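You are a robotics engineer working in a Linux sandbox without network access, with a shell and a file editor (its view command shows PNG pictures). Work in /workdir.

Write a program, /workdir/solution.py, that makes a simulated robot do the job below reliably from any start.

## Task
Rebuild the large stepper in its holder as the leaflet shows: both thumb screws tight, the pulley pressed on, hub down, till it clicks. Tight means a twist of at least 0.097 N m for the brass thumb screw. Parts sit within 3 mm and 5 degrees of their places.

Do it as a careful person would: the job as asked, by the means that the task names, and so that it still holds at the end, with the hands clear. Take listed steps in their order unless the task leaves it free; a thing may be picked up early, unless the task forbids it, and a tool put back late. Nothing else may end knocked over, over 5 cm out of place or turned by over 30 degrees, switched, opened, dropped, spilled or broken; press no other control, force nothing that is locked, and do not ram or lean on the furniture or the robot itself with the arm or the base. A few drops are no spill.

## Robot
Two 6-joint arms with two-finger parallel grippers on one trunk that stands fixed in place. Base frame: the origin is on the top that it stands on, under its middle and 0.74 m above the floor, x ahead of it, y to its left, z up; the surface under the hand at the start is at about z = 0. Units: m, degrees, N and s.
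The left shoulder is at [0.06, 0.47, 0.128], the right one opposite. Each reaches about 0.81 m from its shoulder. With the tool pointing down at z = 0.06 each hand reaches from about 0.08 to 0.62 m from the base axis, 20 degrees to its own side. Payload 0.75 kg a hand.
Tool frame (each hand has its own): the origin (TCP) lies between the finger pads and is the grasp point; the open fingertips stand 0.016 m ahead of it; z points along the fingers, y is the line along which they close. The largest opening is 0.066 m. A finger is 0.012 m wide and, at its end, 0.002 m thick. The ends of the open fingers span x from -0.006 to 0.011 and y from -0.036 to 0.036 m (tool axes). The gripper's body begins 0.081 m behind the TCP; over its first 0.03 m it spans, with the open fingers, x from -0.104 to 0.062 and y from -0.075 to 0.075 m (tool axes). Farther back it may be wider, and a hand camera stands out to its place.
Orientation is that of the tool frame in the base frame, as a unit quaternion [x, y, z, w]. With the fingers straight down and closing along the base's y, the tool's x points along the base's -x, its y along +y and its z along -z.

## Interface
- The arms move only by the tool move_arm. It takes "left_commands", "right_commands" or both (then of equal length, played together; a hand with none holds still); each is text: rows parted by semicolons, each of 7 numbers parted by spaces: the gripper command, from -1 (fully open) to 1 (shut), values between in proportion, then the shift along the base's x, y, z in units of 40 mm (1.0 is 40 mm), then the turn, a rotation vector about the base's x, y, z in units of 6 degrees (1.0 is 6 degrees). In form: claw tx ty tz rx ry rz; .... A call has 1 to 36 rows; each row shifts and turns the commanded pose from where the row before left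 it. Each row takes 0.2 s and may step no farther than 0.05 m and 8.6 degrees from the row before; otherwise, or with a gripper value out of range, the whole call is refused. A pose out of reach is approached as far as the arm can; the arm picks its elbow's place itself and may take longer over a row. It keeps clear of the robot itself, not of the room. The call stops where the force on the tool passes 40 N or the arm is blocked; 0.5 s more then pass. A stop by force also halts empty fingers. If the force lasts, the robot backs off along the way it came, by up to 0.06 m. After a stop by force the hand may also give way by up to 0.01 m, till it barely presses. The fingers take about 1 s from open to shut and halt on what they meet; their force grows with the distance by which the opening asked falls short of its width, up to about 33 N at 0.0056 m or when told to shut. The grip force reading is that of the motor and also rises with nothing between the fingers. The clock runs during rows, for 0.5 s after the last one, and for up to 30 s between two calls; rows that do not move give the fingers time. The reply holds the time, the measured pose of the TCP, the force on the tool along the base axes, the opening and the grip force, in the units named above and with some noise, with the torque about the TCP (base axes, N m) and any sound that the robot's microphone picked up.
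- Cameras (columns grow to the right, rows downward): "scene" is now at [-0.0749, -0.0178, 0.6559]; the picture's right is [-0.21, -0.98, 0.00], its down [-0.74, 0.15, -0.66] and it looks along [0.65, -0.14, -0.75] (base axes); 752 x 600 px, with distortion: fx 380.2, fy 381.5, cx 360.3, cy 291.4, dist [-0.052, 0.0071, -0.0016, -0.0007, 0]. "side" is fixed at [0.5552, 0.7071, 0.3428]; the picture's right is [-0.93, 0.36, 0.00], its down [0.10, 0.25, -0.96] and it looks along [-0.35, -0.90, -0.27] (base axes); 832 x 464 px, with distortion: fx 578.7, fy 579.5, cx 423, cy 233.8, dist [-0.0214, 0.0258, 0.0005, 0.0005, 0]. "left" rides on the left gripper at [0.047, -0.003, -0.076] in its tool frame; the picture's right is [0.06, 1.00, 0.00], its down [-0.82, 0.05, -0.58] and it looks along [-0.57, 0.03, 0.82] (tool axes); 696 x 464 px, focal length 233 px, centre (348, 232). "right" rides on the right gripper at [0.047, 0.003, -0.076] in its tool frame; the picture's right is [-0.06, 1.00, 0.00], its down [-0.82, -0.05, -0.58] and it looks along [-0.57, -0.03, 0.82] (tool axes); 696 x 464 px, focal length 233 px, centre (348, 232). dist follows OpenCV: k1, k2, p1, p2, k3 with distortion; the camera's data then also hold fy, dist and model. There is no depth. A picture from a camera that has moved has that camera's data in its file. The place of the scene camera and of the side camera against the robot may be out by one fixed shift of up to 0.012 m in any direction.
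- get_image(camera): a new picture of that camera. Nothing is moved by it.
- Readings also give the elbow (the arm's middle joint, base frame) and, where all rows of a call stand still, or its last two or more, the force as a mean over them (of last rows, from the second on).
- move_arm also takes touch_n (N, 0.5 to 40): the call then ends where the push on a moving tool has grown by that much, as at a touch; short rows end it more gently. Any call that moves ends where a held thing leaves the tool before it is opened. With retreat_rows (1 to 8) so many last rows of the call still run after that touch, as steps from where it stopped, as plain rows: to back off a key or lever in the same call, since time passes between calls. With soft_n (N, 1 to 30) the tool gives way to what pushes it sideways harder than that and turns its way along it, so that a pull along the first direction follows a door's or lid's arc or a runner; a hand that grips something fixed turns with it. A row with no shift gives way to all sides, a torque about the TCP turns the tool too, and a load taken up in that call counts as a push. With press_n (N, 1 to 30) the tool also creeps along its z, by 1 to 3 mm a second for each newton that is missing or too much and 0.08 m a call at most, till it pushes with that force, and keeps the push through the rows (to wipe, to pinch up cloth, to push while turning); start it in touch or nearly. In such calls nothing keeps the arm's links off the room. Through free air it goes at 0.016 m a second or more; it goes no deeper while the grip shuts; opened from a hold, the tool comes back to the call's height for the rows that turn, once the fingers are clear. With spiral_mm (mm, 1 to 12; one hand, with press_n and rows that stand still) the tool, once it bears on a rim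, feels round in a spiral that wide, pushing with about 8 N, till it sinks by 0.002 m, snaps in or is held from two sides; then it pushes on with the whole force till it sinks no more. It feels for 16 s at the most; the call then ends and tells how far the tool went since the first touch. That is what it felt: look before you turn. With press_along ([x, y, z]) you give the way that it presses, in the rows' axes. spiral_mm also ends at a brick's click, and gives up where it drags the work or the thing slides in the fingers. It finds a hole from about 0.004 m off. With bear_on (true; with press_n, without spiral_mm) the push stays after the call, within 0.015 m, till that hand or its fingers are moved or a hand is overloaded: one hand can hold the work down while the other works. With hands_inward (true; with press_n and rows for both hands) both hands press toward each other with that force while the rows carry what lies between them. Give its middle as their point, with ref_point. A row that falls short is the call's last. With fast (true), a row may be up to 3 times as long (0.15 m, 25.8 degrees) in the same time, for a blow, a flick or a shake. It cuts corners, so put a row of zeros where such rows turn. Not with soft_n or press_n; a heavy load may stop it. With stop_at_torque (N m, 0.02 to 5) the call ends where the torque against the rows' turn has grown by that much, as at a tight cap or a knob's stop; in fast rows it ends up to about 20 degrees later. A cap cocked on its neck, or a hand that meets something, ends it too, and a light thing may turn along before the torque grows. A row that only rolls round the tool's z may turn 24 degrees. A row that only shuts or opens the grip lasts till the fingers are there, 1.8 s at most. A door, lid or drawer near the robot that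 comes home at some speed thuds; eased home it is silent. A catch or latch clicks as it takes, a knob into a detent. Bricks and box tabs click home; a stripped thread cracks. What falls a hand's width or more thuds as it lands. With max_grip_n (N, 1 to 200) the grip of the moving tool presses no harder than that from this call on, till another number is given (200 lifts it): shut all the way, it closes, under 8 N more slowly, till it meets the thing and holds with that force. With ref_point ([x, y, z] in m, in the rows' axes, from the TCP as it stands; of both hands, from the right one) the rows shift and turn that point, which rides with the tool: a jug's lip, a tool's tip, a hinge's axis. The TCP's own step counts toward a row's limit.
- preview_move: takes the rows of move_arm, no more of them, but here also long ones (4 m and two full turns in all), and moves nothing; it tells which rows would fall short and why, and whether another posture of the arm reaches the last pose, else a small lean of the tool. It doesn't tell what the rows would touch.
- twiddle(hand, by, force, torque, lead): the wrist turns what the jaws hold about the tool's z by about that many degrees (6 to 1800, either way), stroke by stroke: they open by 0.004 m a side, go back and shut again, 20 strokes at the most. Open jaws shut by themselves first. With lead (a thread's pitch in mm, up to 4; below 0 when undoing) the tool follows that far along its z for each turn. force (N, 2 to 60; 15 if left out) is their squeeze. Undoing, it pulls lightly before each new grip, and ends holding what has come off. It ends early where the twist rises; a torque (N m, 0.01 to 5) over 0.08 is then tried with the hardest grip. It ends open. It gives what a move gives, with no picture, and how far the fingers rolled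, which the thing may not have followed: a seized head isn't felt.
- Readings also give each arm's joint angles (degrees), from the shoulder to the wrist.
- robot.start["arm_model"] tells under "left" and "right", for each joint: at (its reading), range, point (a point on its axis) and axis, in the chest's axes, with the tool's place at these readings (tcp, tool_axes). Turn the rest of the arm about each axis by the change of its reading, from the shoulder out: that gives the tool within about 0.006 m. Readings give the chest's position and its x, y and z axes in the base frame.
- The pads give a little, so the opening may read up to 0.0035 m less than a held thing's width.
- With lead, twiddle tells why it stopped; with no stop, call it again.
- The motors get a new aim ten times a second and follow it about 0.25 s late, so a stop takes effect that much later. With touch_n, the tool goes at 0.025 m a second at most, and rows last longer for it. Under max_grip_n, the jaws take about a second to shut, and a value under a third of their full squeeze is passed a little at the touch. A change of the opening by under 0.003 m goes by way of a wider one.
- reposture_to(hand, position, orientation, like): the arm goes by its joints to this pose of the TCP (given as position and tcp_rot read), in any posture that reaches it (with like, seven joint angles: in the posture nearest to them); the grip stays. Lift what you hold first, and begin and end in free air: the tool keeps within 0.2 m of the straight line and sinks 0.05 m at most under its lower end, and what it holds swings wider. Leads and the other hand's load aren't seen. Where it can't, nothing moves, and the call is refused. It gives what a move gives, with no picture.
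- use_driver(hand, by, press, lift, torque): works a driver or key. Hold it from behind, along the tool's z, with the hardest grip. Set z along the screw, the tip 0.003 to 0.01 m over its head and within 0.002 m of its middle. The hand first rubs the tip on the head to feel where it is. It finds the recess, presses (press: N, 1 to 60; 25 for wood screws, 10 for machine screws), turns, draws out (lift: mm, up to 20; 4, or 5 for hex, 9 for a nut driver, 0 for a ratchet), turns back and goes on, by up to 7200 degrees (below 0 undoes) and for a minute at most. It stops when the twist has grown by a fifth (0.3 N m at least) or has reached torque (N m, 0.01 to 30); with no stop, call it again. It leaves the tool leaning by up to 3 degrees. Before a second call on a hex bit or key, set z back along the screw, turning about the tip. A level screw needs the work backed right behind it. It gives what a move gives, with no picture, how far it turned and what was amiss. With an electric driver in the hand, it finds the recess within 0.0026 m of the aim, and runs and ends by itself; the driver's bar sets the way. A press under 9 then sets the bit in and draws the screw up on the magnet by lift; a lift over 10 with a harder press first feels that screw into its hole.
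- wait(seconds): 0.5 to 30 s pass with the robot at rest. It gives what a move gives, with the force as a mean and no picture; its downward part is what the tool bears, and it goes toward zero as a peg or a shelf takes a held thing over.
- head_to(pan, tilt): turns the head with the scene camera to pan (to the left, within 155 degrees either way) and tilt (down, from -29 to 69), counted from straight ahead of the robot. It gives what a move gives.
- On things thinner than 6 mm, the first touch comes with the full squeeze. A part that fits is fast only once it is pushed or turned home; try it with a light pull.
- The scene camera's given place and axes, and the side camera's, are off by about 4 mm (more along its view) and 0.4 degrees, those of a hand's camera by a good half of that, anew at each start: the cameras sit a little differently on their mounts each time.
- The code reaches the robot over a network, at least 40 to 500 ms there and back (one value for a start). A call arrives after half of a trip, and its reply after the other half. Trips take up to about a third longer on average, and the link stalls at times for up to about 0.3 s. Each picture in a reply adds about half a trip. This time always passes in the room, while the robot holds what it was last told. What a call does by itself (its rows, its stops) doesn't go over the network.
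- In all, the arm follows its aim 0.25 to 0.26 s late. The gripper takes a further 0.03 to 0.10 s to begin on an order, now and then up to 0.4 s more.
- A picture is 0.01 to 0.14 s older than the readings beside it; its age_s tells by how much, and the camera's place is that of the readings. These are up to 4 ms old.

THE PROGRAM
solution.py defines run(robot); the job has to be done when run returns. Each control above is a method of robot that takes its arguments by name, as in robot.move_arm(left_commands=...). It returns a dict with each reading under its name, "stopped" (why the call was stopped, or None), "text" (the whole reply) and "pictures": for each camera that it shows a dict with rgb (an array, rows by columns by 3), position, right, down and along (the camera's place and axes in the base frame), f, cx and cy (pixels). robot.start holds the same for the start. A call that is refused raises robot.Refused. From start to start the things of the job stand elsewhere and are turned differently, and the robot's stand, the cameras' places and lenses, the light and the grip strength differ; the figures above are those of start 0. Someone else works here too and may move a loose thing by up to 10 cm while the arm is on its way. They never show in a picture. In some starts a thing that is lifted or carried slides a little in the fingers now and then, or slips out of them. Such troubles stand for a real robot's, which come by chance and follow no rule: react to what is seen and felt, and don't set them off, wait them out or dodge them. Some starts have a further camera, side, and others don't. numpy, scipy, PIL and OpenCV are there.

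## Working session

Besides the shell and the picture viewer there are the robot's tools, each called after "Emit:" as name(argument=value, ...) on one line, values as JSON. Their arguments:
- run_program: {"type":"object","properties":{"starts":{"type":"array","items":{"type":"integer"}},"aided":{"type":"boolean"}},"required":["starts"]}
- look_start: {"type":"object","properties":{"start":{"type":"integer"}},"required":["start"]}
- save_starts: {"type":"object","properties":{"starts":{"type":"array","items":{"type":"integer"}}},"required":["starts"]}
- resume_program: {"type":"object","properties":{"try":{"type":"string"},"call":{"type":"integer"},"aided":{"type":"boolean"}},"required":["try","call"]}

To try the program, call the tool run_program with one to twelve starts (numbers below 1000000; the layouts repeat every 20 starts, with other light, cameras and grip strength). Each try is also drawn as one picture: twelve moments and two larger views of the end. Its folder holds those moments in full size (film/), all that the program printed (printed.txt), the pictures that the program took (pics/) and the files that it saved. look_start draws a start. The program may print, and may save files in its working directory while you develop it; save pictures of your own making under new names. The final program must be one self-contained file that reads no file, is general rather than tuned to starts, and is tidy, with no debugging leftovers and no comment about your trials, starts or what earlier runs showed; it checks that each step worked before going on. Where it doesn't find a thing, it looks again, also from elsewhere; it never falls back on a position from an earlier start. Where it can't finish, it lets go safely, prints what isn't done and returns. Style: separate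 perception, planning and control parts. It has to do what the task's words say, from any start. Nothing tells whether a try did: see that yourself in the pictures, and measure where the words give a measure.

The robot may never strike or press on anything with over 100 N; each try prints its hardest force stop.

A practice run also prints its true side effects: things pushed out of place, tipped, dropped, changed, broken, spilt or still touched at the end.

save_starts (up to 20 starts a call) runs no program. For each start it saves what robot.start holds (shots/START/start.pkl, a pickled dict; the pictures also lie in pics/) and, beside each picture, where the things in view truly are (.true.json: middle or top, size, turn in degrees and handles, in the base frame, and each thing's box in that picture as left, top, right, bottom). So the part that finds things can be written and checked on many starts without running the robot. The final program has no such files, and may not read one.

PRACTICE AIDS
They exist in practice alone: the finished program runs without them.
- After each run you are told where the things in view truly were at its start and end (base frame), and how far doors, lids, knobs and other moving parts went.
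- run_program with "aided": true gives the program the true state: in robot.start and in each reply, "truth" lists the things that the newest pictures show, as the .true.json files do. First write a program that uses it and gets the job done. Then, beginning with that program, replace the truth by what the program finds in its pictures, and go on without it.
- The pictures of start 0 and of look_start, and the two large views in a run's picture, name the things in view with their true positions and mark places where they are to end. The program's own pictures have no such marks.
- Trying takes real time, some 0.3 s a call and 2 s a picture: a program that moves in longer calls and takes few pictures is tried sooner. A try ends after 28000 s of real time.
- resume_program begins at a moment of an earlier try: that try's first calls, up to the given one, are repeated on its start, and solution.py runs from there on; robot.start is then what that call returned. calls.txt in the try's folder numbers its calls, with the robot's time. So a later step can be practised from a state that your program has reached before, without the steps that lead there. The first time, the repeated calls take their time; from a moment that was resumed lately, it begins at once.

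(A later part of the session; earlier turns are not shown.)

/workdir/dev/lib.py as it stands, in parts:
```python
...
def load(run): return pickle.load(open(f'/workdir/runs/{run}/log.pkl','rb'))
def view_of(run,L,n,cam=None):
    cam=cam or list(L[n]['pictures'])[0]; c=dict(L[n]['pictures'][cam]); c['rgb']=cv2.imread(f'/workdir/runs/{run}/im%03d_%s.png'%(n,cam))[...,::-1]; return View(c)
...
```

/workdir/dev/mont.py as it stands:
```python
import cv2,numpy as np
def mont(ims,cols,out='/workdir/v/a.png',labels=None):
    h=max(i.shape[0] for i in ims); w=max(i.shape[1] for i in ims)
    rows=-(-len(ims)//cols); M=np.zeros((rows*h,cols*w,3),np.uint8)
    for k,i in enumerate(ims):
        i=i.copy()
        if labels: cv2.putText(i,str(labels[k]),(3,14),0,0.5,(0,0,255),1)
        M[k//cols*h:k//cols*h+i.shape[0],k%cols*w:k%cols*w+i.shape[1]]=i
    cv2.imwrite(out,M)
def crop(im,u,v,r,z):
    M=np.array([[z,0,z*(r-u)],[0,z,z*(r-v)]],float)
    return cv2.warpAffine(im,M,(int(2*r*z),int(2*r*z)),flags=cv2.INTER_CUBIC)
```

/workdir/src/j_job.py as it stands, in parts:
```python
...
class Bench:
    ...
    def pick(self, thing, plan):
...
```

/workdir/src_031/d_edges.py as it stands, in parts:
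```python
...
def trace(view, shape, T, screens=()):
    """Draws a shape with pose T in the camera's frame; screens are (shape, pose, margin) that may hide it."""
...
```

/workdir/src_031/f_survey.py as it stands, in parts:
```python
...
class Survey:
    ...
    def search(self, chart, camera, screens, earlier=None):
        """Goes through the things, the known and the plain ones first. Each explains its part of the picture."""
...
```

```bash
cd /workdir && for s in 732 722; do echo == $s; grep -E "TROUBLE|IDENT|PICK|PUT|TRUE|SETTLE" runs/032_start$s/trace.txt | cut -c1-170 | head -$([ $s = 732 ] && echo 40 || echo 8); done; echo 731; grep -B4 -A3 "row 21" runs/032_start731/trace.txt | cut -c1-170 | head -9; cat dev/lib.py
```

```text
== 732
[ 12   30] IDENT rear end cap True True [377. 182.  17.] tilt 1 yaw -96 
[ 12   30]    TRUE [([369.0, 178.0, 18.0], 0)]
[ 12   30] PICK rear end cap left at [377. 182.   9.] tilt 0 slant 0/0 cost 0.76 [-43.  23.  96.   1.  61. -35.]
[ 31   59] SETTLE rear end cap [-0.4 -0.5  0.1  0.7  0.9 -0.2]
[ 33   64] IDENT stator True True [458. 264.  30.] tilt 1 yaw 80 
[ 33   64]    TRUE [([454.0, 260.0, 29.0], 0)]
[ 33   64] PICK stator left at [457. 263.   9.] tilt 0 slant 0/0 cost 0.06 [-28.  25.  90.   1.  66. -16.]
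[ 52   93] SETTLE stator [-0.3 -0.2 -0.5 -0.4  0.7 -0.7]
[ 54   98] IDENT rotor True True [496.  66.  30.] tilt 1 yaw -0 
[ 54   98]    TRUE [([491.0, 60.0, 43.0], 0)]
[ 54   98] PICK rotor left at [495.  65.   1.] tilt 0 slant 20/20 cost 0.31 [-44.  38.  64.   2.  58.  -2.]
[ 64  115] TROUBLE the left arm was stopped: stopped in row 17 (left hand): the held thing left the tool; the commanded pose is now the measured one
[ 73  135] IDENT rotor True True [253. 116.  16.] tilt 86 yaw -142 
[ 73  135]    TRUE [([239.0, 104.0, 16.0], 90)]
[ 73  135] PICK rotor left at [276. 133.  14.] tilt 86 slant 4/90 cost 8.99 [-60.  19. 103.  -4.  59.  -3.]
[ 91  168] PUT rotor [179. 197.  15.] tilt 88.5
[ 91  168]    TRUE [([163.0, 187.0, 16.0], 90)]
[ 93  171] IDENT rotor True True [179. 197.  15.] tilt 86 yaw -149 
[ 93  171]    TRUE [([163.0, 187.0, 16.0], 90)]
[ 93  171] PICK rotor left at [203. 212.  13.] tilt 86 slant 46/40 cost 1.60 [ -92.   20.  120.   40.   74. -143.]
[101  190] TROUBLE the left arm was stopped: stopped in row 7 (left hand): the held thing left the tool; the commanded pose is now the measured one
[110  212] IDENT rotor True True [180. 197.  15.] tilt 86 yaw -142 
[110  212]    TRUE [([166.0, 187.0, 16.0], 90)]
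[110  212] PICK rotor left at [203. 215.  12.] tilt 86 slant 46/40 cost 1.59 [ -90.   22.  116.   37.   78. -145.]
[120  235] TROUBLE the left arm was stopped: stopped in row 7 (left hand): the held thing left the tool; the commanded pose is now the measured one
[129  257] IDENT rotor True True [183. 195.  14.] tilt 88 yaw -141 
[129  257]    TRUE [([167.0, 185.0, 16.0], 90)]
[129  257] PICK rotor left at [205. 212.  13.] tilt 88 slant 48/40 cost 1.68 [ -90.   24.  115.   38.   80. -146.]
[147  297] PUT rotor [383. 261.  37.] tilt 0.1
[147  297]    TRUE [([379.0, 259.0, 52.0], 0)]
[149  302] IDENT rotor True True [384. 261.  37.] tilt 0 yaw 180 
[149  302]    TRUE [([379.0, 259.0, 52.0], 0)]
[149  302] PICK rotor left at [384. 261.   9.] tilt 0 slant 10/10 cost 0.07 [-33.   5. 113.  -1.  53.  11.]
[176  339] SETTLE rotor [ 0.7  0.8  1.   0.5 -0.6  0. ]
[180  344] SETTLE rotor [-0.1  0.   0.3  0.1 -0.3 -0. ]
[182  350] IDENT front end cap False False [ 250. -194.   15.] tilt 5 yaw 33 
[182  350]    TRUE [([186.0, -252.0, 10.0], 0)]
[184  357] IDENT front end cap False False [ 250. -194.   15.] tilt 5 yaw 33 
[184  357]    TRUE [([186.0, -252.0, 10.0], 0)]
[186  365] IDENT front end cap False False [ 250. -194.   15.] tilt 5 yaw 33 
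== 722
[ 12   28] IDENT rear end cap True True [471. 258.  15.] tilt 13 yaw 92 
[ 12   28]    TRUE [([476.0, 255.0, 15.0], 13)]
[ 12   28] PICK rear end cap left at [469. 258.   7.] tilt 13 slant 7/20 cost 0.97 [-29.  25.  94.   4.  54. -32.]
[ 33   55] SETTLE rear end cap [ 0.3  0.8  0.1 -0.1 -0.5  0.1]
[ 35   62] IDENT stator True True [194. 274.  21.] tilt 2 yaw 169 
[ 35   62]    TRUE [([195.0, 273.0, 20.0], 0)]
[ 35   62] PICK stator left at [195. 275.   1.] tilt 0 slant 0/0 cost 0.16 [-55. -10. 140.  -1.  48. -43.]
[ 54   88] SETTLE stator [-1.1 -0.1  0.3  0.8 -0.4  0.2]
731
[273  566]  move r pos [349.  -68.1  77.5] lag [ 0.08 -1.94 -0.85  0.07 -0.12  0.38] F [-0.2 -0.6 -4.3] open 13.6
[273  566]   miss r step 1 free 1 rad -0.2 tan 0.5 z -1.0 turn 0.16
[274  566]    r thumb screw   sup 0.84 vis  59 sur 1.3 ok  d[-1.8 -0.4 -1.9 -0.   0.4 -0. ]
[274  566] == put_down ['thumb screw']
[275  573] STOP stopped in row 21 (right hand): the held thing left the tool; the commanded pose is now the measured one
[275  573] TROUBLE the right arm was stopped: stopped in row 21 (right hand): the held thing left the tool; the commanded pose is now the measured one
[275  573] == recover []
[276  576]  move r pos [ 258.6 -143.2   54.6] lag [ 0.16 -0.9  -0.34  0.12 -0.16  0.11] F [-0.3  0.3  0.7] open 0.0
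[276  576] == doubt ['thumb screw']
import sys,glob,pickle,json,time; sys.path.insert(0,'/workdir/dev')
for _f in sorted(glob.glob("/workdir/src/*.py")): exec(compile(open(_f).read().replace("best = int(np.argmax(merits))","best = int(np.argmax(merits)); self.merits = merits"),_f,'exec'))
from mont import *
np.set_printoptions(precision=2,suppress=True,linewidth=220)
KINDS={k.name:k for k in (HOLDER,REAR_CAP,STATOR,ROTOR,FRONT_CAP,SCREW,PULLEY)}
U6=np.r_[[MM]*3,[DEG]*3]
def load(run): return pickle.load(open(f'/workdir/runs/{run}/log.pkl','rb'))
def view_of(run,L,n,cam=None):
    cam=cam or list(L[n]['pictures'])[0]; c=dict(L[n]['pictures'][cam]); c['rgb']=cv2.imread(f'/workdir/runs/{run}/im%03d_%s.png'%(n,cam))[...,::-1]; return View(c)
def screens_of(d):
    return [(fingers_shape(d['opening']),d['tool'],.8*MM)]+[(KINDS[k].shape,T,0.) for k,T in d['others'] if np.linalg.norm(T[:3,3]-d['T'][:3,3])<.12]
def overlay(run,L,D,n,size=500,r=None,dots=True):
    v=view_of(run,L,n); ds=[(d,trace(v,KINDS[d['kind']].shape,d['T'],screens_of(d))) for d in D if d['n']==n]
    ds=[x for x in ds if len(x[1].pixels)]
    px=np.vstack([t.pixels for d,t in ds if d['kind']!='holder' or len(ds)==1] or [np.array([[0,0],[696,464]])]); c=(px.max(0)+px.min(0))/2
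    r=r or (px.max(0)-px.min(0)).max()/2+25; z=size/2/r
    im=crop((255*(v.rgb[...,::-1]/255)**0.7).astype(np.uint8),*c,r,z)
    for d,t in ds if dots else ():
        for p,w in zip(t.pixels,t.weights): cv2.circle(im,tuple(((p-c+r)*z*16).astype(int)),14,(0,255,0) if d['sup']>.55 else (0,0,255),-1,cv2.LINE_AA,4)
    return im
def rows_of(text): return np.array([[float(x) for x in r.split()] for r in text.split(';')])
def aims(L,h):
    """integrated commanded pose per call; segment number grows at each reset"""
    A=read_pose(L[0],h); seg=0
    for n,e in enumerate(L):
        t=e['kw'].get(h+'_commands'); mine=t or e['kw'].get('hand')==h
        if t:
            for r in rows_of(t): A=pose(A[:3,3]+r[1:4]*.04,(turn(r[4:]*6*DEG)@A)[:3,:3])
        if mine:
            if e['stopped'] or not t or 'press_n' in e['kw']: A=read_pose(e,h); seg+=1
            yield n,e,A,seg
def plot(series,out='/workdir/v/a.png',cols=3,W=520,H=300):
    ims=[]
    for title,x,y,c in series:
        im=np.full((H,W,3),255,np.uint8); x,y=np.array(x,float),np.array(y,float); x0,x1,y0,y1=x.min(),x.max(),y.min(),y.max()
        for a,b,k in zip(x,y,np.broadcast_to(c,x.shape)): cv2.circle(im,(int(10+(a-x0)/(x1-x0+1e-9)*(W-20)),int(H-10-(b-y0)/(y1-y0+1e-9)*(H-30))),2,[(200,0,0),(0,0,220),(0,150,0),(0,150,200),(150,0,150),(0,0,0)][int(k)%6],-1)
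        cv2.putText(im,'%s x[%.2f %.2f] y[%.2f %.2f]'%(title,x0,x1,y0,y1),(3,12),0,.45,(0,0,0),1); cv2.rectangle(im,(0,0),(W-1,H-1),(0,0,0)); ims.append(im)
    mont(ims,cols,out)
class _U(pickle.Unpickler):
    def persistent_load(s,k): return None if k in('REC','START') else globals()[k]
def job_at(run,n):
    import __main__
    for k,v in list(globals().items()):
        if isinstance(v,type): setattr(__main__,k,v)
    job=Job.__new__(Job); vars(job).update(_U(open(f'/workdir/runs/{run}/check%03d.pkl'%n,'rb')).load()); return job
```

```bash
cd /workdir/dev && for s in 723 725 727 732 736; do echo == $s; awk '/X dropped/{n=NR} {a[NR]=$0} END{for(i=n;i<=NR;i++) print a[i]}' ../runs/032_start$s/trace.txt | grep -E "TROUBLE|IDENT|PICK|PUT|TRUE|SURVEY|BAD" | cut -c1-150 | head -11; ls ../runs/032_start$s | grep check | tail -14 | tr '\n' ' '; echo; done; cat mont.py
```

```text
== 723
[166  290] TROUBLE X dropped the thumb screw
[171  300] SURVEY pulley [479.  83.  14.] tilt 0 yaw -0 score 0.83 guises 0
[171  300] SURVEY thumb screw [ 406. -216.   77.] tilt 0 yaw -0 score 0.79 guises 1
[178  316] IDENT thumb screw True True [ 401. -215.   84.] tilt 0 yaw -0 
[178  316]    TRUE [([400.0, -215.0, 49.0], 0), ([373.0, -28.0, 12.0], 75)]
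[178  316] PICK thumb screw right at [ 401. -215.   11.] tilt 0 slant 30/30 cost 1.07 [ 50.  10. 108. -33.  55.  89.]
[189  335]    r rear end cap  sup 0.93 vis  11 sur 0.1 BAD d[ 0.  0.  0.  0. -0.  0.] seat[ 0.2  0.1  0.  -0.  -0.   0.4]
[191  337]    r rear end cap  sup 0.80 vis   6 sur 0.2 BAD d[-0. -0. -0.  0.  0.  0.] seat[ 0.1  0.1  0.  -0.  -0.   0.4]
[193  339]    r rear end cap  sup 0.90 vis   4 sur 0.2 BAD d[-0.1 -0.   0.   0.  -0.   0. ] seat[ 0.   0.2  0.  -0.  -0.   0.4]
[195  341]    r rear end cap  sup 0.90 vis   4 sur 0.3 BAD d[-0.1  0.   0.   0.  -0.   0.1] seat[ 0.   0.2  0.  -0.  -0.   0.5]
[197  343]    r rear end cap  sup 0.87 vis   6 sur 0.3 BAD d[-0.   0.   0.   0.  -0.   0.1] seat[ 0.1  0.2  0.  -0.  -0.   0.5]
check211.pkl check214.pkl check218.pkl check220.pkl check223.pkl check227.pkl check230.pkl check234.pkl check237.pkl check241.pkl check244.pkl check248.pkl check251.pkl check255.pkl 
== 725
[564  757] TROUBLE X dropped the pulley
[575  778] IDENT pulley False False [400. -59. 115.] tilt 0 yaw -4 
[575  778]    TRUE [([463.0, -141.0, 11.0], 90)]
[577  782] IDENT pulley False False [400. -59. 115.] tilt 0 yaw -4 
[577  782]    TRUE [([463.0, -141.0, 11.0], 90)]
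[579  787] IDENT pulley False False [400. -59. 115.] tilt 0 yaw -4 
[579  787]    TRUE [([463.0, -141.0, 11.0], 90)]
[581  790] IDENT pulley False False [400. -59. 115.] tilt 0 yaw -4 
[581  790]    TRUE [([463.0, -141.0, 11.0], 90)]
[581  790] TROUBLE the pulley isn't where it was seen
[584  797] SURVEY pulley [ 454. -140.   14.] tilt 0 yaw 0 score 0.58 guises 2
check569.pkl check573.pkl check581.pkl check584.pkl check588.pkl check590.pkl check593.pkl check597.pkl check600.pkl check604.pkl check607.pkl check611.pkl check614.pkl check618.pkl 
== 727
[213  338] TROUBLE X dropped the thumb screw
[218  348] SURVEY pulley [ 222. -211.   14.] tilt 0 yaw 0 score 0.89 guises 0
[224  360] IDENT thumb screw True True [439.  17.  94.] tilt 9 yaw 74 
[224  360]    TRUE [([424.0, 74.0, 66.0], 0), ([465.0, -16.0, 15.0], 82)]
[224  360] PICK thumb screw left at [436.  28.  22.] tilt 9 slant 22/30 cost 0.59 [-52.  34.  65.   8.  56.  -7.]
[226  363]    l thumb screw   sup 0.40 vis  35 sur 1.0 BAD d[ 1.2  2.7  0.5  1.6 -0.3  0. ] seat[ 7.7 13.1  0.6  5.8 -8.7  0. ]
[226  363] TROUBLE the thumb screw isn't where it should be
[229  370] SURVEY pulley [ 223. -211.   14.] tilt 0 yaw 0 score 0.89 guises 0
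[235  382] IDENT thumb screw True True [434.  30.  97.] tilt 2 yaw 74 
[235  382]    TRUE [([424.0, 74.0, 66.0], 0), ([465.0, -16.0, 15.0], 82)]
[235  382] PICK thumb screw left at [434.  30.  24.] tilt 0 slant 30/30 cost 0.61 [-50.  26.  81.   4.  39.  -5.]
check270.pkl check278.pkl check281.pkl check285.pkl check293.pkl check296.pkl check300.pkl check308.pkl check311.pkl check315.pkl check325.pkl check328.pkl check332.pkl check340.pkl 
== 732
[295  587] TROUBLE X dropped the thumb screw
[300  598] SURVEY pulley [215. 117.  14.] tilt 0 yaw 0 score 0.89 guises 1
[300  598] SURVEY thumb screw [ 426. -192.   77.] tilt 0 yaw 0 score 0.69 guises 3
[306  611] SURVEY pulley [215. 117.  14.] tilt 0 yaw 0 score 0.89 guises 0
[306  611] SURVEY thumb screw [ 426. -192.   77.] tilt 0 yaw 0 score 0.69 guises 1
[308  614] SURVEY pulley [217. 119.  14.] tilt 0 yaw 0 score 0.90 guises 1
[308  614] SURVEY thumb screw [ 429. -191.   77.] tilt 0 yaw -0 score 0.69 guises 1
[310  616] SURVEY pulley [213. 116.  14.] tilt 0 yaw -0 score 0.90 guises 1
[310  616] SURVEY thumb screw [ 422. -192.   77.] tilt 0 yaw 0 score 0.71 guises 1
[310  616] SURVEY thumb screw [459.  27.  12.] tilt 91 yaw 1 score 0.37 guises 2
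[312  622] IDENT thumb screw True True [463.  29.  10.] tilt 99 yaw 10 
check295.pkl check300.pkl check304.pkl check312.pkl check316.pkl check320.pkl check323.pkl check327.pkl check330.pkl check334.pkl check337.pkl check341.pkl check344.pkl check348.pkl 
== 736
[ 22   52] TROUBLE X dropped the rear end cap
[ 27   64] SURVEY stator [277.  89.  25.] tilt 0 yaw 87 score 0.86 guises 0
[ 27   64] SURVEY front end cap [188.  71.  15.] tilt 0 yaw 44 score 0.91 guises 0
[ 27   64] SURVEY pulley [496.  58.  14.] tilt 0 yaw 0 score 0.72 guises 2
[ 27   64] SURVEY thumb screw [ 364. -189.   77.] tilt 0 yaw 0 score 0.81 guises 1
[ 27   64] SURVEY thumb screw [ 424. -189.   77.] tilt 0 yaw 0 score 0.73 guises 1
[ 27   64] SURVEY rear end cap [152. 124.  12.] tilt 0 yaw -143 score 0.57 guises 0
[ 31   78] IDENT rear end cap True True [154. 125.  11.] tilt 179 yaw -56 
[ 31   78]    TRUE [([155.0, 130.0, 9.0], 180)]
[ 31   78] TROUBLE no hand can take the rear end cap
[ 34   88] SURVEY stator [278.  89.  25.] tilt 0 yaw 87 score 0.85 guises 0
check000.pkl check004.pkl check022.pkl check027.pkl check031.pkl check034.pkl check035.pkl check036.pkl check037.pkl check038.pkl 
import cv2,numpy as np
def mont(ims,cols,out='/workdir/v/a.png',labels=None):
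    h=max(i.shape[0] for i in ims); w=max(i.shape[1] for i in ims)
    rows=-(-len(ims)//cols); M=np.zeros((rows*h,cols*w,3),np.uint8)
    for k,i in enumerate(ims):
        i=i.copy()
        if labels: cv2.putText(i,str(labels[k]),(3,14),0,0.5,(0,0,255),1)
        M[k//cols*h:k//cols*h+i.shape[0],k%cols*w:k%cols*w+i.shape[1]]=i
    cv2.imwrite(out,M)
def crop(im,u,v,r,z):
    M=np.array([[z,0,z*(r-u)],[0,z,z*(r-v)]],float)
    return cv2.warpAffine(im,M,(int(2*r*z),int(2*r*z)),flags=cv2.INTER_CUBIC)
```

```bash
cd /workdir/dev && cat > t1.py <<'E'
from lib import *
ims=[]
for s,ns in ((723,None),(725,None),(727,[224,235]),(732,[312]),(736,[31])):
    run='032_start%d'%s; L,D=load(run)
    tr=open(f'../runs/{run}/trace.txt').read().split('\n')
    idn=[int(l[1:4]) for l in tr if 'IDENT' in l and 'True True' in l]
    for n in ns or idn[-1:]:
        print(s,n,[l[:140] for l in tr if l.startswith('[%3d'%n) and ('IDENT' in l or 'TRUE' in l)])
        v=view_of(run,L,n); im=v.rgb[...,::-1][:330,130:566].copy(); cv2.putText(im,'%d %d'%(s,n),(5,20),0,.6,(0,0,255),2); ims.append(im)
mont(ims,3)
E
python t1.py
```

```text
723 220 ['[220  388] IDENT thumb screw True True [387.   1.  14.] tilt 86 yaw 68 ', '[220  388]    TRUE [([398.0, 31.0, 66.0], 0), ([373.0, -28.0, 12.0], 75)]']
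725 590 ['[590  810] IDENT pulley True True [ 457. -141.   10.] tilt 91 yaw -145 ', '[590  810]    TRUE [([463.0, -141.0, 11.0], 90)]']
727 224 ['[224  360] IDENT thumb screw True True [439.  17.  94.] tilt 9 yaw 74 ', '[224  360]    TRUE [([424.0, 74.0, 66.0], 0), ([465.0, -16.0, 15.0], 82)]']
727 235 ['[235  382] IDENT thumb screw True True [434.  30.  97.] tilt 2 yaw 74 ', '[235  382]    TRUE [([424.0, 74.0, 66.0], 0), ([465.0, -16.0, 15.0], 82)]']
732 312 ['[312  622] IDENT thumb screw True True [463.  29.  10.] tilt 99 yaw 10 ', '[312  622]    TRUE [([418.0, -192.0, 49.0], 0), ([427.0, 21.0, 16.0], 102)]']
736 31 ['[ 31   78] IDENT rear end cap True True [154. 125.  11.] tilt 179 yaw -56 ', '[ 31   78]    TRUE [([155.0, 130.0, 9.0], 180)]']
```

View /workdir/v/a.png

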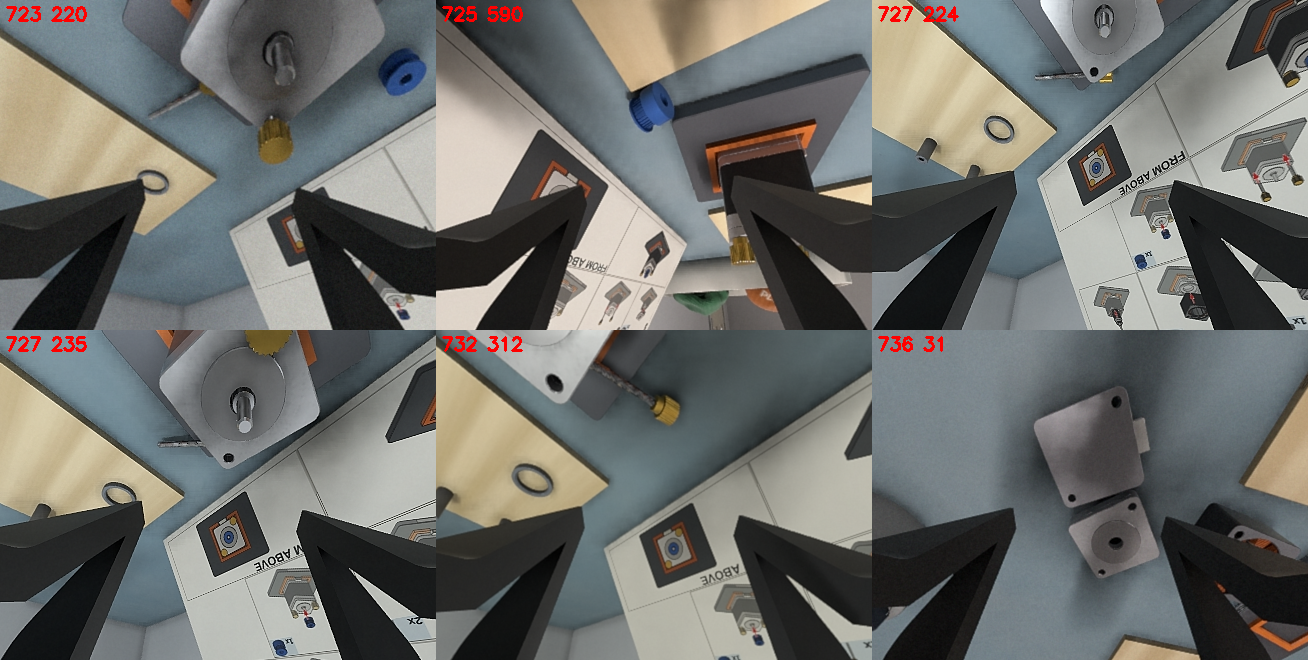

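```bash
cd /workdir && python - <<'E'
import glob,re
tot=0
for f in sorted(glob.glob('runs/0[12-3]*/trace.txt')):
    if int(f[5:8])<17: continue
    L=open(f).read().split('\n'); pick=None; step=None; npick=0; tot+=1
    for l in L:
        if 'PICK' in l: pick=l; npick+=1
        if ' == ' in l and 'recover' not in l and 'doubt' not in l: step=l.split('==')[1].strip()
        if 'TROUBLE' in l and ('held thing left' in l or 'has left the fingers' in l) and pick:
            dt=float(l[5:9])-float(pick[5:9])
            print(f[5:17],'pick#%d'%npick,re.search(r'PICK (.*?) at',pick).group(1),re.search(r'tilt \d+ slant \S+',pick).group(0),'dt %.0f'%dt,step,re.search(r'row \d+|left the fingers',l).group(0))
print(tot)
E
```

```text
017_start302 pick#4 rotor right tilt 0 slant 20/20 dt 16 set_in ['rotor'] row 11
017_start302 pick#6 front end cap right tilt 0 slant 20/20 dt 14 inspect ['front end cap'] row 7
017_start310 pick#7 thumb screw right tilt 0 slant 10/10 dt 213 tighten ['thumb screw'] row 4
019_start405 pick#1 rear end cap right tilt 11 slant 11/0 dt 25 set_in ['rear end cap'] row 19
019_start409 pick#1 rear end cap left tilt 0 slant 0/0 dt 15 inspect ['rear end cap'] row 7
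019_start410 pick#4 rotor right tilt 0 slant 10/10 dt 17 set_in ['rotor'] row 10
019_start417 pick#1 rear end cap left tilt 0 slant 10/10 dt 19 set_in ['rear end cap'] row 24
019_start417 pick#1 rear end cap left tilt 0 slant 10/10 dt 38 set_in ['rear end cap'] left the fingers
023_start444 pick#3 stator left tilt 12 slant 12/0 dt 15 inspect ['stator'] row 7
024_start504 pick#1 rear end cap left tilt 0 slant 0/0 dt 22 set_in ['rear end cap'] row 30
024_start505 pick#6 front end cap right tilt 0 slant 10/10 dt 13 inspect ['front end cap'] row 7
024_start512 pick#7 rear end cap left tilt 0 slant 0/0 dt 16 set_in ['rear end cap'] row 7
024_start516 pick#3 rear end cap left tilt 180 slant 45/135 dt 38 put_down ['rear end cap'] row 22
024_start516 pick#4 rear end cap left tilt 178 slant 43/135 dt 24 put_down ['rear end cap'] row 13
025_start608 pick#1 rear end cap left tilt 0 slant 0/0 dt 20 set_in ['rear end cap'] row 32
030_start627 pick#7 thumb screw right tilt 0 slant 38/38 dt 381 tighten ['thumb screw'] row 14
030_start630 pick#1 rear end cap left tilt 0 slant 15/15 dt 22 set_in ['rear end cap'] row 20
032_start722 pick#3 rotor right tilt 0 slant 20/20 dt 13 inspect ['rotor'] row 1
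032_start731 pick#11 thumb screw right tilt 84 slant 16/100 dt 27 put_down ['thumb screw'] row 21
032_start732 pick#3 rotor left tilt 0 slant 20/20 dt 17 set_in ['rotor'] row 17
032_start732 pick#5 rotor left tilt 86 slant 46/40 dt 19 shift ['rotor'] row 7
032_start732 pick#6 rotor left tilt 86 slant 46/40 dt 23 shift ['rotor'] row 7
88
```

```bash
cd /workdir && cat src/f_eyes.py; sed -n '/^@dataclass(eq=False/,$p' src/b_shapes.py | tail -75
```

```text
# =============================================================================
# Perception, part 3: following the things with the hands' cameras
# =============================================================================
FIT_FLOOR = spread(0.15, 0.15)      # no fit is trusted more than this
ROCKING = spread((1, 1, 1.5), (3, 3, 0))    # how the whole motor can move in its holder


def merit(fit):
    return fit.support * min(1.0, fit.visible / 20) - 0.004 * fit.surprise ** 2


def locate(view, shape, prior, covariance, screens, moves=(np.eye(4),), round_=False):
    """The best fit of a shape anywhere that the prior allows; moves are leans or slides to search from."""
    corners = np.vstack(shape.skin)
    size = np.linalg.norm(corners, axis=1).max()
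    across = np.eye(3) - np.outer(*[unit(prior[:3, :3].T @ prior[:3, 3])] * 2)
    reach = 3 * np.sqrt(np.linalg.eigvalsh(across @ covariance[:3, :3] @ across)[-1])
    spin = 0.0 if round_ else 2.5 * np.sqrt(covariance[5, 5])
    pixel = np.linalg.norm(prior[:3, 3]) / view.focal
    if reach + spin * size < 4 * pixel and len(moves) == 1:
        return fit_edges(view, shape, prior, covariance, screens=screens, reaches=(5, 3, 2.5))
    step = 5 * pixel / size
    yaws = np.arange(-int(spin / step), int(spin / step) + 1) * step
    found = [search_shifts(view, shape, prior @ move @ turn(Z * yaw), reach, screens) for yaw in yaws for move in moves]
    starts = [prior] + [T for _, T in sorted(found, key=lambda entry: -entry[0])[:2 + len(moves) // 4]]
    return max((fit_edges(view, shape, prior, covariance, start, screens) for start in starts), key=merit)


def evidence(fit):
    """Like merit, but a fit that accounts for more edges counts for more."""
    return fit.visible * (merit(fit) - 0.5)


def guises(thing):
    """How a thing seen from afar may truly rest: its shape and its pose in the believed frame."""
    kind, found = thing.kind, [(thing.shape, np.eye(4))] + thing.guises
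    if kind.symmetry:
        return [(shape, T @ turn(Z * quarter * np.pi / 2)) for shape, T in found for quarter in range(4 // kind.symmetry)]
    return found


def wobbles(kind, T, leaning):
    """Moves, in its own frame, to search for a resting thing from. It may lean on the edge of something."""
    if abs(T[2, 2]) < 0.7:
        across = unit(np.cross(Z, T[:3, 2]))
        turns = [Z * yaw + across * pitch for yaw in (0, -7, 7, -14, 14) for pitch in ((-14, -7, 7, 14) if leaning else (0,))]
    else:
        turns = [lean * np.r_[way, 0] for lean in (12, 24) for way in circle(1, count=8)[1]] if leaning else [0 * Z]
    return [turned_about(T, kind.middle(T), vector * DEG) for vector in turns]


STREAKED = {ROTOR: (69, 83, 3.2, 5), PULLEY: (10.3, 14.2, 9.4, 6)}     # the shaft and the teeth: from, to, radius, half width


def streak_side(view, kind, T, screens):
    """Near 1 if a part's lengthwise streaks show at the right end, near -1 if at the other, 0 if that can't be seen."""
    low, high, radius, half = STREAKED[kind]
    aside, streaks = np.linspace(-half, half, 19)[:, None], []
    for end in T, T @ kind.end_for_end:
        facing = unit(inverse(end)[:3, 3] * [1, 1, 0])
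        arc = facing * np.sqrt(np.maximum(radius ** 2 - aside ** 2, 0)) + np.cross(Z, facing) * aside
        points = carry(end, (arc + np.linspace(low, high, 11)[:, None, None] * Z) * MM)
        clear = view.holds(view.project(points[:, 9]), 10)
        for shape, place, margin in [(kind.shape, end, -0.3 * MM), *screens]:
            clear &= ~shape.hides(carry(inverse(place), points[:, 9]), inverse(place)[:3, 3], margin)
        if clear.sum() < 5:
            return 0.0
        steps = np.median(np.diff(view.sample(view.tones[..., 0], view.project(points[clear])), axis=1), axis=0)
        streaks.append(np.abs(steps - np.median(steps)).sum() + view.faint)
    return (streaks[0] - streaks[1]) / sum(streaks)


class Eyes:
    """Takes pictures with the hands' cameras and brings the belief up to date."""
    CONVINCING = 0.55       # the merit of a fit that is believed anywhere
    PASSABLE = 0.45         # and of one that is believed where the thing was expected

    def __init__(self, robot, belief, things):
        self.robot, self.belief, self.things = robot, belief, things

    def picture(self, hand):
        view = View(self.robot.get_image(camera=hand.name)["pictures"][hand.name])
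        hand.note_reading(view.place @ inverse(hand.given_mount))
        return view

    def calibrate_mount(self, view, hand):
        """Finds how the camera sits on the hand from where the fingers show."""
        seen = hand.state("mount").inverse()
        fit = fit_edges(view, fingers_shape(hand.opening), seen.T, self.belief.covariance(seen), reaches=(14, 8, 4, 2.5))
        if fit.support > 0.75:
            self.belief.update(seen, fit.T, fit.information, spread(0.1, 0.05), fit.pull)
        return fit.support > 0.75

    def screens(self, hand, thing):
        """What may hide a thing: the fingers and the things next to it."""
        to_camera = inverse(hand.camera().T)
        near = [other for other in self.things if other is not thing and other.found
                and (other.parent is hand or np.linalg.norm(other.T[:3, 3] - thing.T[:3, 3]) < 0.12)]
        return [(fingers_shape(hand.opening), to_camera @ hand.T, 0.8 * MM)] + [
            (other.shape, to_camera @ other.T, 0.0 if other.parent or other.kind is HOLDER else 1 * MM)
            for other in near]

    def fit(self, view, hand, thing, doubt=0.0, guise=None, **options):
        shape, label = guise or (thing.shape, np.eye(4))
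        seen = hand.camera().inverse() @ thing.estimate() @ label
        return locate(view, shape, seen.T, self.belief.covariance(seen) + FIT_FLOOR + doubt,
                      self.screens(hand, thing), round_=not thing.kind.symmetry, **options)

    def accept(self, hand, thing, fit):
        if merit(fit) < (self.PASSABLE if fit.visible > 40 else self.CONVINCING):
            return False
        self.belief.update(hand.camera().inverse() @ thing.estimate(), fit.T, fit.information, FIT_FLOOR, fit.pull)
        return True

    def measure(self, view, hand, thing):
        """Finds a thing where it should be, unless it shows clearly better a little way off."""
        fit, moved = self.fit(view, hand, thing), None
        if thing.held:
            searches = ((1.5, 2), 0.95, 0.035, [np.eye(4)]), ((5, 7), 0.7, 0.1, thing.slides())
        else:
            searches = ((4, 5), 0.7, 0.1, [np.eye(4)]),
        for doubt, content, gain, moves in searches:
            if merit(fit) < content and fit.visible > 25:
                wider = self.fit(view, hand, thing, thing.freedom(*doubt), moves=moves)
                if merit(wider) > max(merit(fit) + gain, self.CONVINCING) and wider.visible > 25:
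                    fit, moved = wider, doubt
        if moved:
            thing.loosen(*np.array(moved) * max(1.0, fit.surprise / 2))
        return self.accept(hand, thing, fit)

    def look(self, hand, things):
        """One picture. Gives those of the things that it shows."""
        view = self.picture(hand)
        return [thing for thing in things if self.measure(view, hand, thing)]

    def rocked(self, hand, holder, foot, top):
        """One picture. Takes in that the stack of parts has been rocked on its foot, if its top shows clearly better so."""
        view = self.picture(hand)
        if not self.measure(view, hand, holder):
            return False
        lever = adjoint(inverse(top.T) @ foot.T)
        still, moved = (self.fit(view, hand, top, top.freedom(1, 2) + doubt) for doubt in (0.0, lever @ ROCKING @ lever.T))
        if merit(moved) < max(merit(still) + 0.12, 0.65):
            return False
        self.belief.loosen(foot, ROCKING)
        return self.accept(hand, top, moved)

    def other_ways(self, view, hand, thing, count=4):
        """Guises for the likeliest directions that a round part may point in, if it rests anyhow."""
        T, to_camera, screens = thing.T, inverse(hand.camera().T), self.screens(hand, thing)
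        ways = [np.r_[way * np.cos(rise), np.sin(rise)] for rise in np.array([0, -22, 22, -45, 45, 68]) * DEG
                for way in circle(1, count=int(30 * np.cos(rise)))[1]]
        labels = [turned_about(T, thing.middle, rotation_vector(swing(T[:3, 2], way))) for way in ways + [Z]]
        labels = [label for label in labels if (T @ label)[2, 3] > -0.015]     # not through the table
        labels.sort(key=lambda label: -search_shifts(view, thing.kind.shape, to_camera @ T @ label, 14 * MM, screens)[0])
        chosen = []
        for label in labels:
            if all(angle_between(label[:3, 2], other[:3, 2]) > 30 * DEG for other in chosen):
                chosen.append(label)
        return [(thing.kind.shape, label) for label in chosen[:count]]

    def fit_guises(self, view, hand, thing, options):
        """Fits each guise, also leaning if none fits well. Gives each one's fit, guise and doubt, the best first."""
        kind, found = thing.kind, []
        for leaning in False, True:
            for shape, label in options:
                T = thing.T @ label
                doubt = kind.resting_doubt(T, 4, 8) * (leaning or abs(label[2, 2]) < 0.999)
                fit = self.fit(view, hand, thing, doubt, (shape, label), moves=wobbles(kind, T, leaning))
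                found.append((fit, (shape, label), doubt))
            if max(merit(entry[0]) for entry in found) > 0.7:
                break
        return sorted(found, key=lambda entry: -(merit if kind.symmetry else evidence)(entry[0]))

    def right_way_round(self, view, hand, thing, found):
        """Those fits, or ones with the other end up if the picture says so, and whether it is plain."""
        kind, (fit, (shape, label), _) = thing.kind, found[0]
        if kind in (REAR_CAP, FRONT_CAP):
            turned = self.fit_guises(view, hand, thing, [(shape, T @ kind.end_for_end) for _, T in guises(thing)])
            lead = (evidence(fit) - evidence(turned[0][0])) / max(fit.visible, turned[0][0].visible, 1)
            return found if lead > 0 else turned, abs(lead) > 0.04
        if kind is PULLEY or (kind is ROTOR and not is_upright(thing.T @ label)):
            side = streak_side(view, kind, fit.T, self.screens(hand, thing))
            return found if side > -0.15 else self.fit_guises(view, hand, thing, [(shape, label @ kind.end_for_end)]), abs(side) > 0.3
        return found, True

    def identify(self, hand, thing, margin):
        """The first close look: which way round does the thing rest? Any other way has to fit worse by the margin."""
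        view, kind = self.picture(hand), thing.kind
        options = guises(thing) + (self.other_ways(view, hand, thing) if thing.strayed and not kind.symmetry else [])
        found, plain = self.right_way_round(view, hand, thing, self.fit_guises(view, hand, thing, options))
        fit, (shape, label), doubt = found[0]
        rivals = [other for other, _, _ in found if merit(other) > merit(fit) - margin and not kind.alike(other.T, fit.T)]
        if merit(fit) < self.CONVINCING or (margin and (rivals or not plain)):
            return False
        thing.shape = shape
        thing.relabel(label)
        self.belief.loosen(thing, doubt)
        thing.identified = self.accept(hand, thing, fit)
        return True

    def assume_level(self, thing):
        """If a thing seems to stand level, on the table or on a board, it does."""
        T = thing.T
        sigma = np.sqrt(np.diag(self.belief.covariance(thing.estimate())))
        if tilt_of(T) < 2 * DEG + 2 * sigma[3:5].max() < 7 * DEG:
            level = standing(*T[:3, 3], yaw_of(T))
            self.belief.update(thing.estimate(), level, np.diag([0, 0, 0, 1, 1, 0]) / (0.25 * DEG) ** 2)
```

```bash
cd /workdir && awk '{n=substr($0,2,3)+0} n>=93 && n<=102 || n>=117 && n<=120 || n>=134 && n<=140' runs/032_start732/trace.txt | grep -vE "miss|==" | cut -c1-150; sed -n '/^class Thing/,$p' src/e_belief.py
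```

```text
[ 93  171]    l rotor         sup 0.62 vis 121 sur 0.4 ok  d[ 1.1 -0.8  0.5 -0.2 -2.2  0. ]
[ 93  171] IDENT rotor True True [179. 197.  15.] tilt 86 yaw -149 
[ 93  171]    TRUE [([163.0, 187.0, 16.0], 90)]
[ 93  171] PICK rotor left at [203. 212.  13.] tilt 86 slant 46/40 cost 1.60 [ -92.   20.  120.   40.   74. -143.]
[ 94  181]  move l pos [172.6 196.1  66.6] lag [-0.47 -0.09  0.02  0.48  0.17 -0.88] F [ 0.  -0.5  3.6] open 52.1
[ 95  181]    l rotor         sup 0.66 vis 172 sur 3.7 ok  d[-2.6  0.7 -1.2  0.1  3.4  0.3]
[ 96  183]  move l pos [174.9 194.1  53.6] lag [-0.55  0.03 -0.54  0.33  0.65 -0.57] F [0.3 1.1 2.1] open 52.1
[ 97  183]    l rotor         sup 0.64 vis 165 sur 0.7 ok  d[-0.3 -0.1 -0.   0.1  0.1 -0. ]
[ 98  186]  move l pos [175.  194.8  23.9] lag [-0.26 -0.04 -0.12  0.2   0.28 -0.15] F [ 0.2 -1.3  2.2] open 52.1
[ 99  186]    l rotor         sup 0.61 vis 145 sur 1.6 ok  d[-0.5  0.3 -0.7 -0.   0.4  0.1]
[101  190] STOP stopped in row 7 (left hand): the held thing left the tool; the commanded pose is now the measured one
[101  190] TROUBLE the left arm was stopped: stopped in row 7 (left hand): the held thing left the tool; the commanded pose is now the measured one
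[102  192]  move l pos [174.9 193.6  49.1] lag [-0.14 -0.85 -0.45  0.37  0.31 -0.35] F [-0.6  0.9 -0.3] open 0.0
[117  230]  move l pos [176.8 194.9  23.9] lag [-0.05 -0.37 -0.68  0.47  0.26 -0.4 ] F [-0.5  5.4  1.9] open 52.1
[118  230]    l rotor         sup 0.63 vis 139 sur 0.5 ok  d[-0.   0.1 -0.1 -0.1  0.   0.2]
[120  235] STOP stopped in row 7 (left hand): the held thing left the tool; the commanded pose is now the measured one
[120  235] TROUBLE the left arm was stopped: stopped in row 7 (left hand): the held thing left the tool; the commanded pose is now the measured one
[134  273]  move l pos [178.2 191.1  24.5] lag [-0.11 -0.25 -0.07  0.31 -0.05 -0.58] F [-0.3 -0.5  3. ] open 51.8
[135  273]    l rotor         sup 0.65 vis 149 sur 1.0 ok  d[-0.6  0.  -0.1  0.   0.1  0.2]
[137  277]  move l pos [178.  189.   49.9] lag [-0.07 -1.41 -0.95  0.22  0.7   0.3 ] F [-0.7 -1.7 -6.7] open 30.7
[138  277]    l rotor         sup 0.64 vis 149 sur 0.4 ok  d[ 0.  -0.3 -0.5  0.   0.3  0.1]
[139  286]  move l pos [393.7 260.7  69.3] lag [ 0.16 -0.37 -0.31 -0.22  0.36  0.19] F [ 0.8 -1.8  0.5] open 30.7
[140  286]    l rotor         sup 0.67 vis 152 sur 1.6 ok  d[ 2.1 -0.2 -0.6 -0.1  0.6 -0.3]
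class Thing:
    """A part and where it is believed to be: on the table (no parent), in a hand or on another part."""

    def __init__(self, belief, kind):
        self.belief, self.kind = belief, kind
        self.shape, self.parent = kind.shape, None
        self.found = False          # there is a belief about where it is
        self.identified = False     # a hand's camera has seen it closely, and which way round it stands
        self.guises = []            # till then, other shapes and poses (in its frame) that would look alike from afar
        self.strayed = False        # it has been lost, so it may lie anyhow
        self.tries = 0              # at its seat, since it was last taken up
        self.guided = False         # though it is held, it is deep in a bore

    @property
    def T(self):
        return self.estimate().T

    @property
    def held(self):
        return isinstance(self.parent, Hand)

    @property
    def seated(self):
        return isinstance(self.parent, Thing)

    @property
    def middle(self):
        return self.kind.middle(self.T)

    def estimate(self):
        own = self.belief.get(self)
        return own if self.parent is None else self.parent.estimate() @ own

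    def set_loose(self, T, noise):
        self.parent, self.found, self.identified, self.guises = None, True, False, []
        self.belief.put(self, T, noise)

    def lose(self):
        self.attach(None, 0.0)
        self.found, self.identified, self.strayed = False, False, True

    def attach(self, parent, noise):
        """From now on it moves with the parent."""
        estimate = self.estimate()
        self.belief.put(self, estimate if parent is None else parent.estimate().inverse() @ estimate, noise)
        self.parent, self.tries = parent, 0

    def freedom(self, shift_mm, turn_deg):
        """The covariance of a move of that size, in the ways that the thing can move where it is."""
        if self.held and self.guided:
            return spread((min(shift_mm, 0.5), min(shift_mm, 0.5), shift_mm), min(turn_deg, 1))
        if self.held:
            tips = adjoint(inverse(self.T) @ self.parent.T @ pose(Z * FINGERTIP * MM))
            return tips @ spread(shift_mm * np.array([1, 0.3, 1]), turn_deg * np.array([0.4, 1, 0.4])) @ tips.T
        if self.seated:
            return spread(shift_mm * self.kind.play * np.array([0.3, 0.3, 0]), (0, 0, turn_deg))
        if self.kind is HOLDER:
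            return spread((shift_mm, shift_mm, 0), (0, 0, turn_deg))
        return spread(shift_mm, turn_deg)

    def slides(self):
        """Moves, in its own frame, that a held thing may have made: down, and round the line between the fingertips."""
        T, tips = self.T, self.parent.T @ pose(Z * FINGERTIP * MM)
        return [inverse(T) @ pose(-Z * drop * MM) @ tips @ turn(Y * swung * DEG) @ inverse(tips) @ T
                for drop in (0, 4, 8, 13, 18, 24) for swung in ((0,) if self.guided else (0, -9, 9))]

    def loosen(self, shift_mm, turn_deg):
        """Allows that it has moved."""
        self.belief.loosen(self, self.freedom(shift_mm, turn_deg))

    def relabel(self, T):
        """Moves its frame, as when it turns out to stand another way round."""
        self.belief.put(self, self.belief.get(self) @ T, 0.0)


class Hand:
    """Where a hand and its camera truly are, for the joint angles that are read."""
    DRIFT = spread(0.9, 0.35)       # what the offsets don't explain
    DRIFT_SPAN = 30 * DEG           # the joints' travel over which that error is forgotten

    def __init__(self, belief, name, start):
        self.belief, self.name = belief, name
        self.linkage = Linkage(start["arm_model"][name], np.array(start["chest position"]))
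        self.angles = self.linkage.solve(read_pose(start, name))
        self.opening = start[name + "_opening"]
        self.given_mount = inverse(read_pose(start, name)) @ View(start["pictures"][name]).place
        belief.put((name, "offsets"), np.zeros(6), np.diag(np.array([1.5, 1.0, 1.0, 3.0, 1.5, 3.0]) * DEG) ** 2)
        belief.put((name, "base"), np.eye(4), spread(3, 0.2))
        belief.put((name, "tip"), np.eye(4), spread(1, 0.3))
        belief.put((name, "drift"), np.eye(4), self.DRIFT)
        belief.put((name, "mount"), self.given_mount, spread(2, 0.2))

    def state(self, what):
        return self.belief.get((self.name, what))

    @property
    def T(self):
        return self.estimate().T

    def estimate(self):
        offsets = self.state("offsets")
        angles = self.angles + offsets.T
        links = Estimate(self.linkage.forward(angles), self.linkage.jacobian(angles) @ offsets.J)
        return self.state("base") @ links @ self.state("tip") @ self.state("drift")

    def camera(self):
        return self.estimate() @ self.state("mount")

    def angles_for(self, T):
        """The joint angles that will be read when the tool truly is at T."""
        base, tip, drift, offsets = (self.belief.values[self.name, what] for what in ("base", "tip", "drift", "offsets"))
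        return self.linkage.solve(inverse(base) @ T @ inverse(tip @ drift)) - offsets

    def pose_for(self, angles):
        base, tip, drift, offsets = (self.belief.values[self.name, what] for what in ("base", "tip", "drift", "offsets"))
        return base @ self.linkage.forward(angles + offsets) @ tip @ drift

    def note_reading(self, T):
        angles = self.linkage.solve(T)
        kept = np.exp(-np.linalg.norm(angles - self.angles) / self.DRIFT_SPAN)
        drift = self.state("drift")
        self.belief.put((self.name, "drift"), Estimate(blend(np.eye(4), drift.T, kept), drift.J * kept),
                        self.DRIFT * (1 - kept ** 2) + spread(0.1, 0.04))
        self.angles = angles


def read_pose(reply, name):
    return pose(reply[name + "_position"], Rotation.from_quat(reply[name + "_tcp_rot"]).as_matrix())
```

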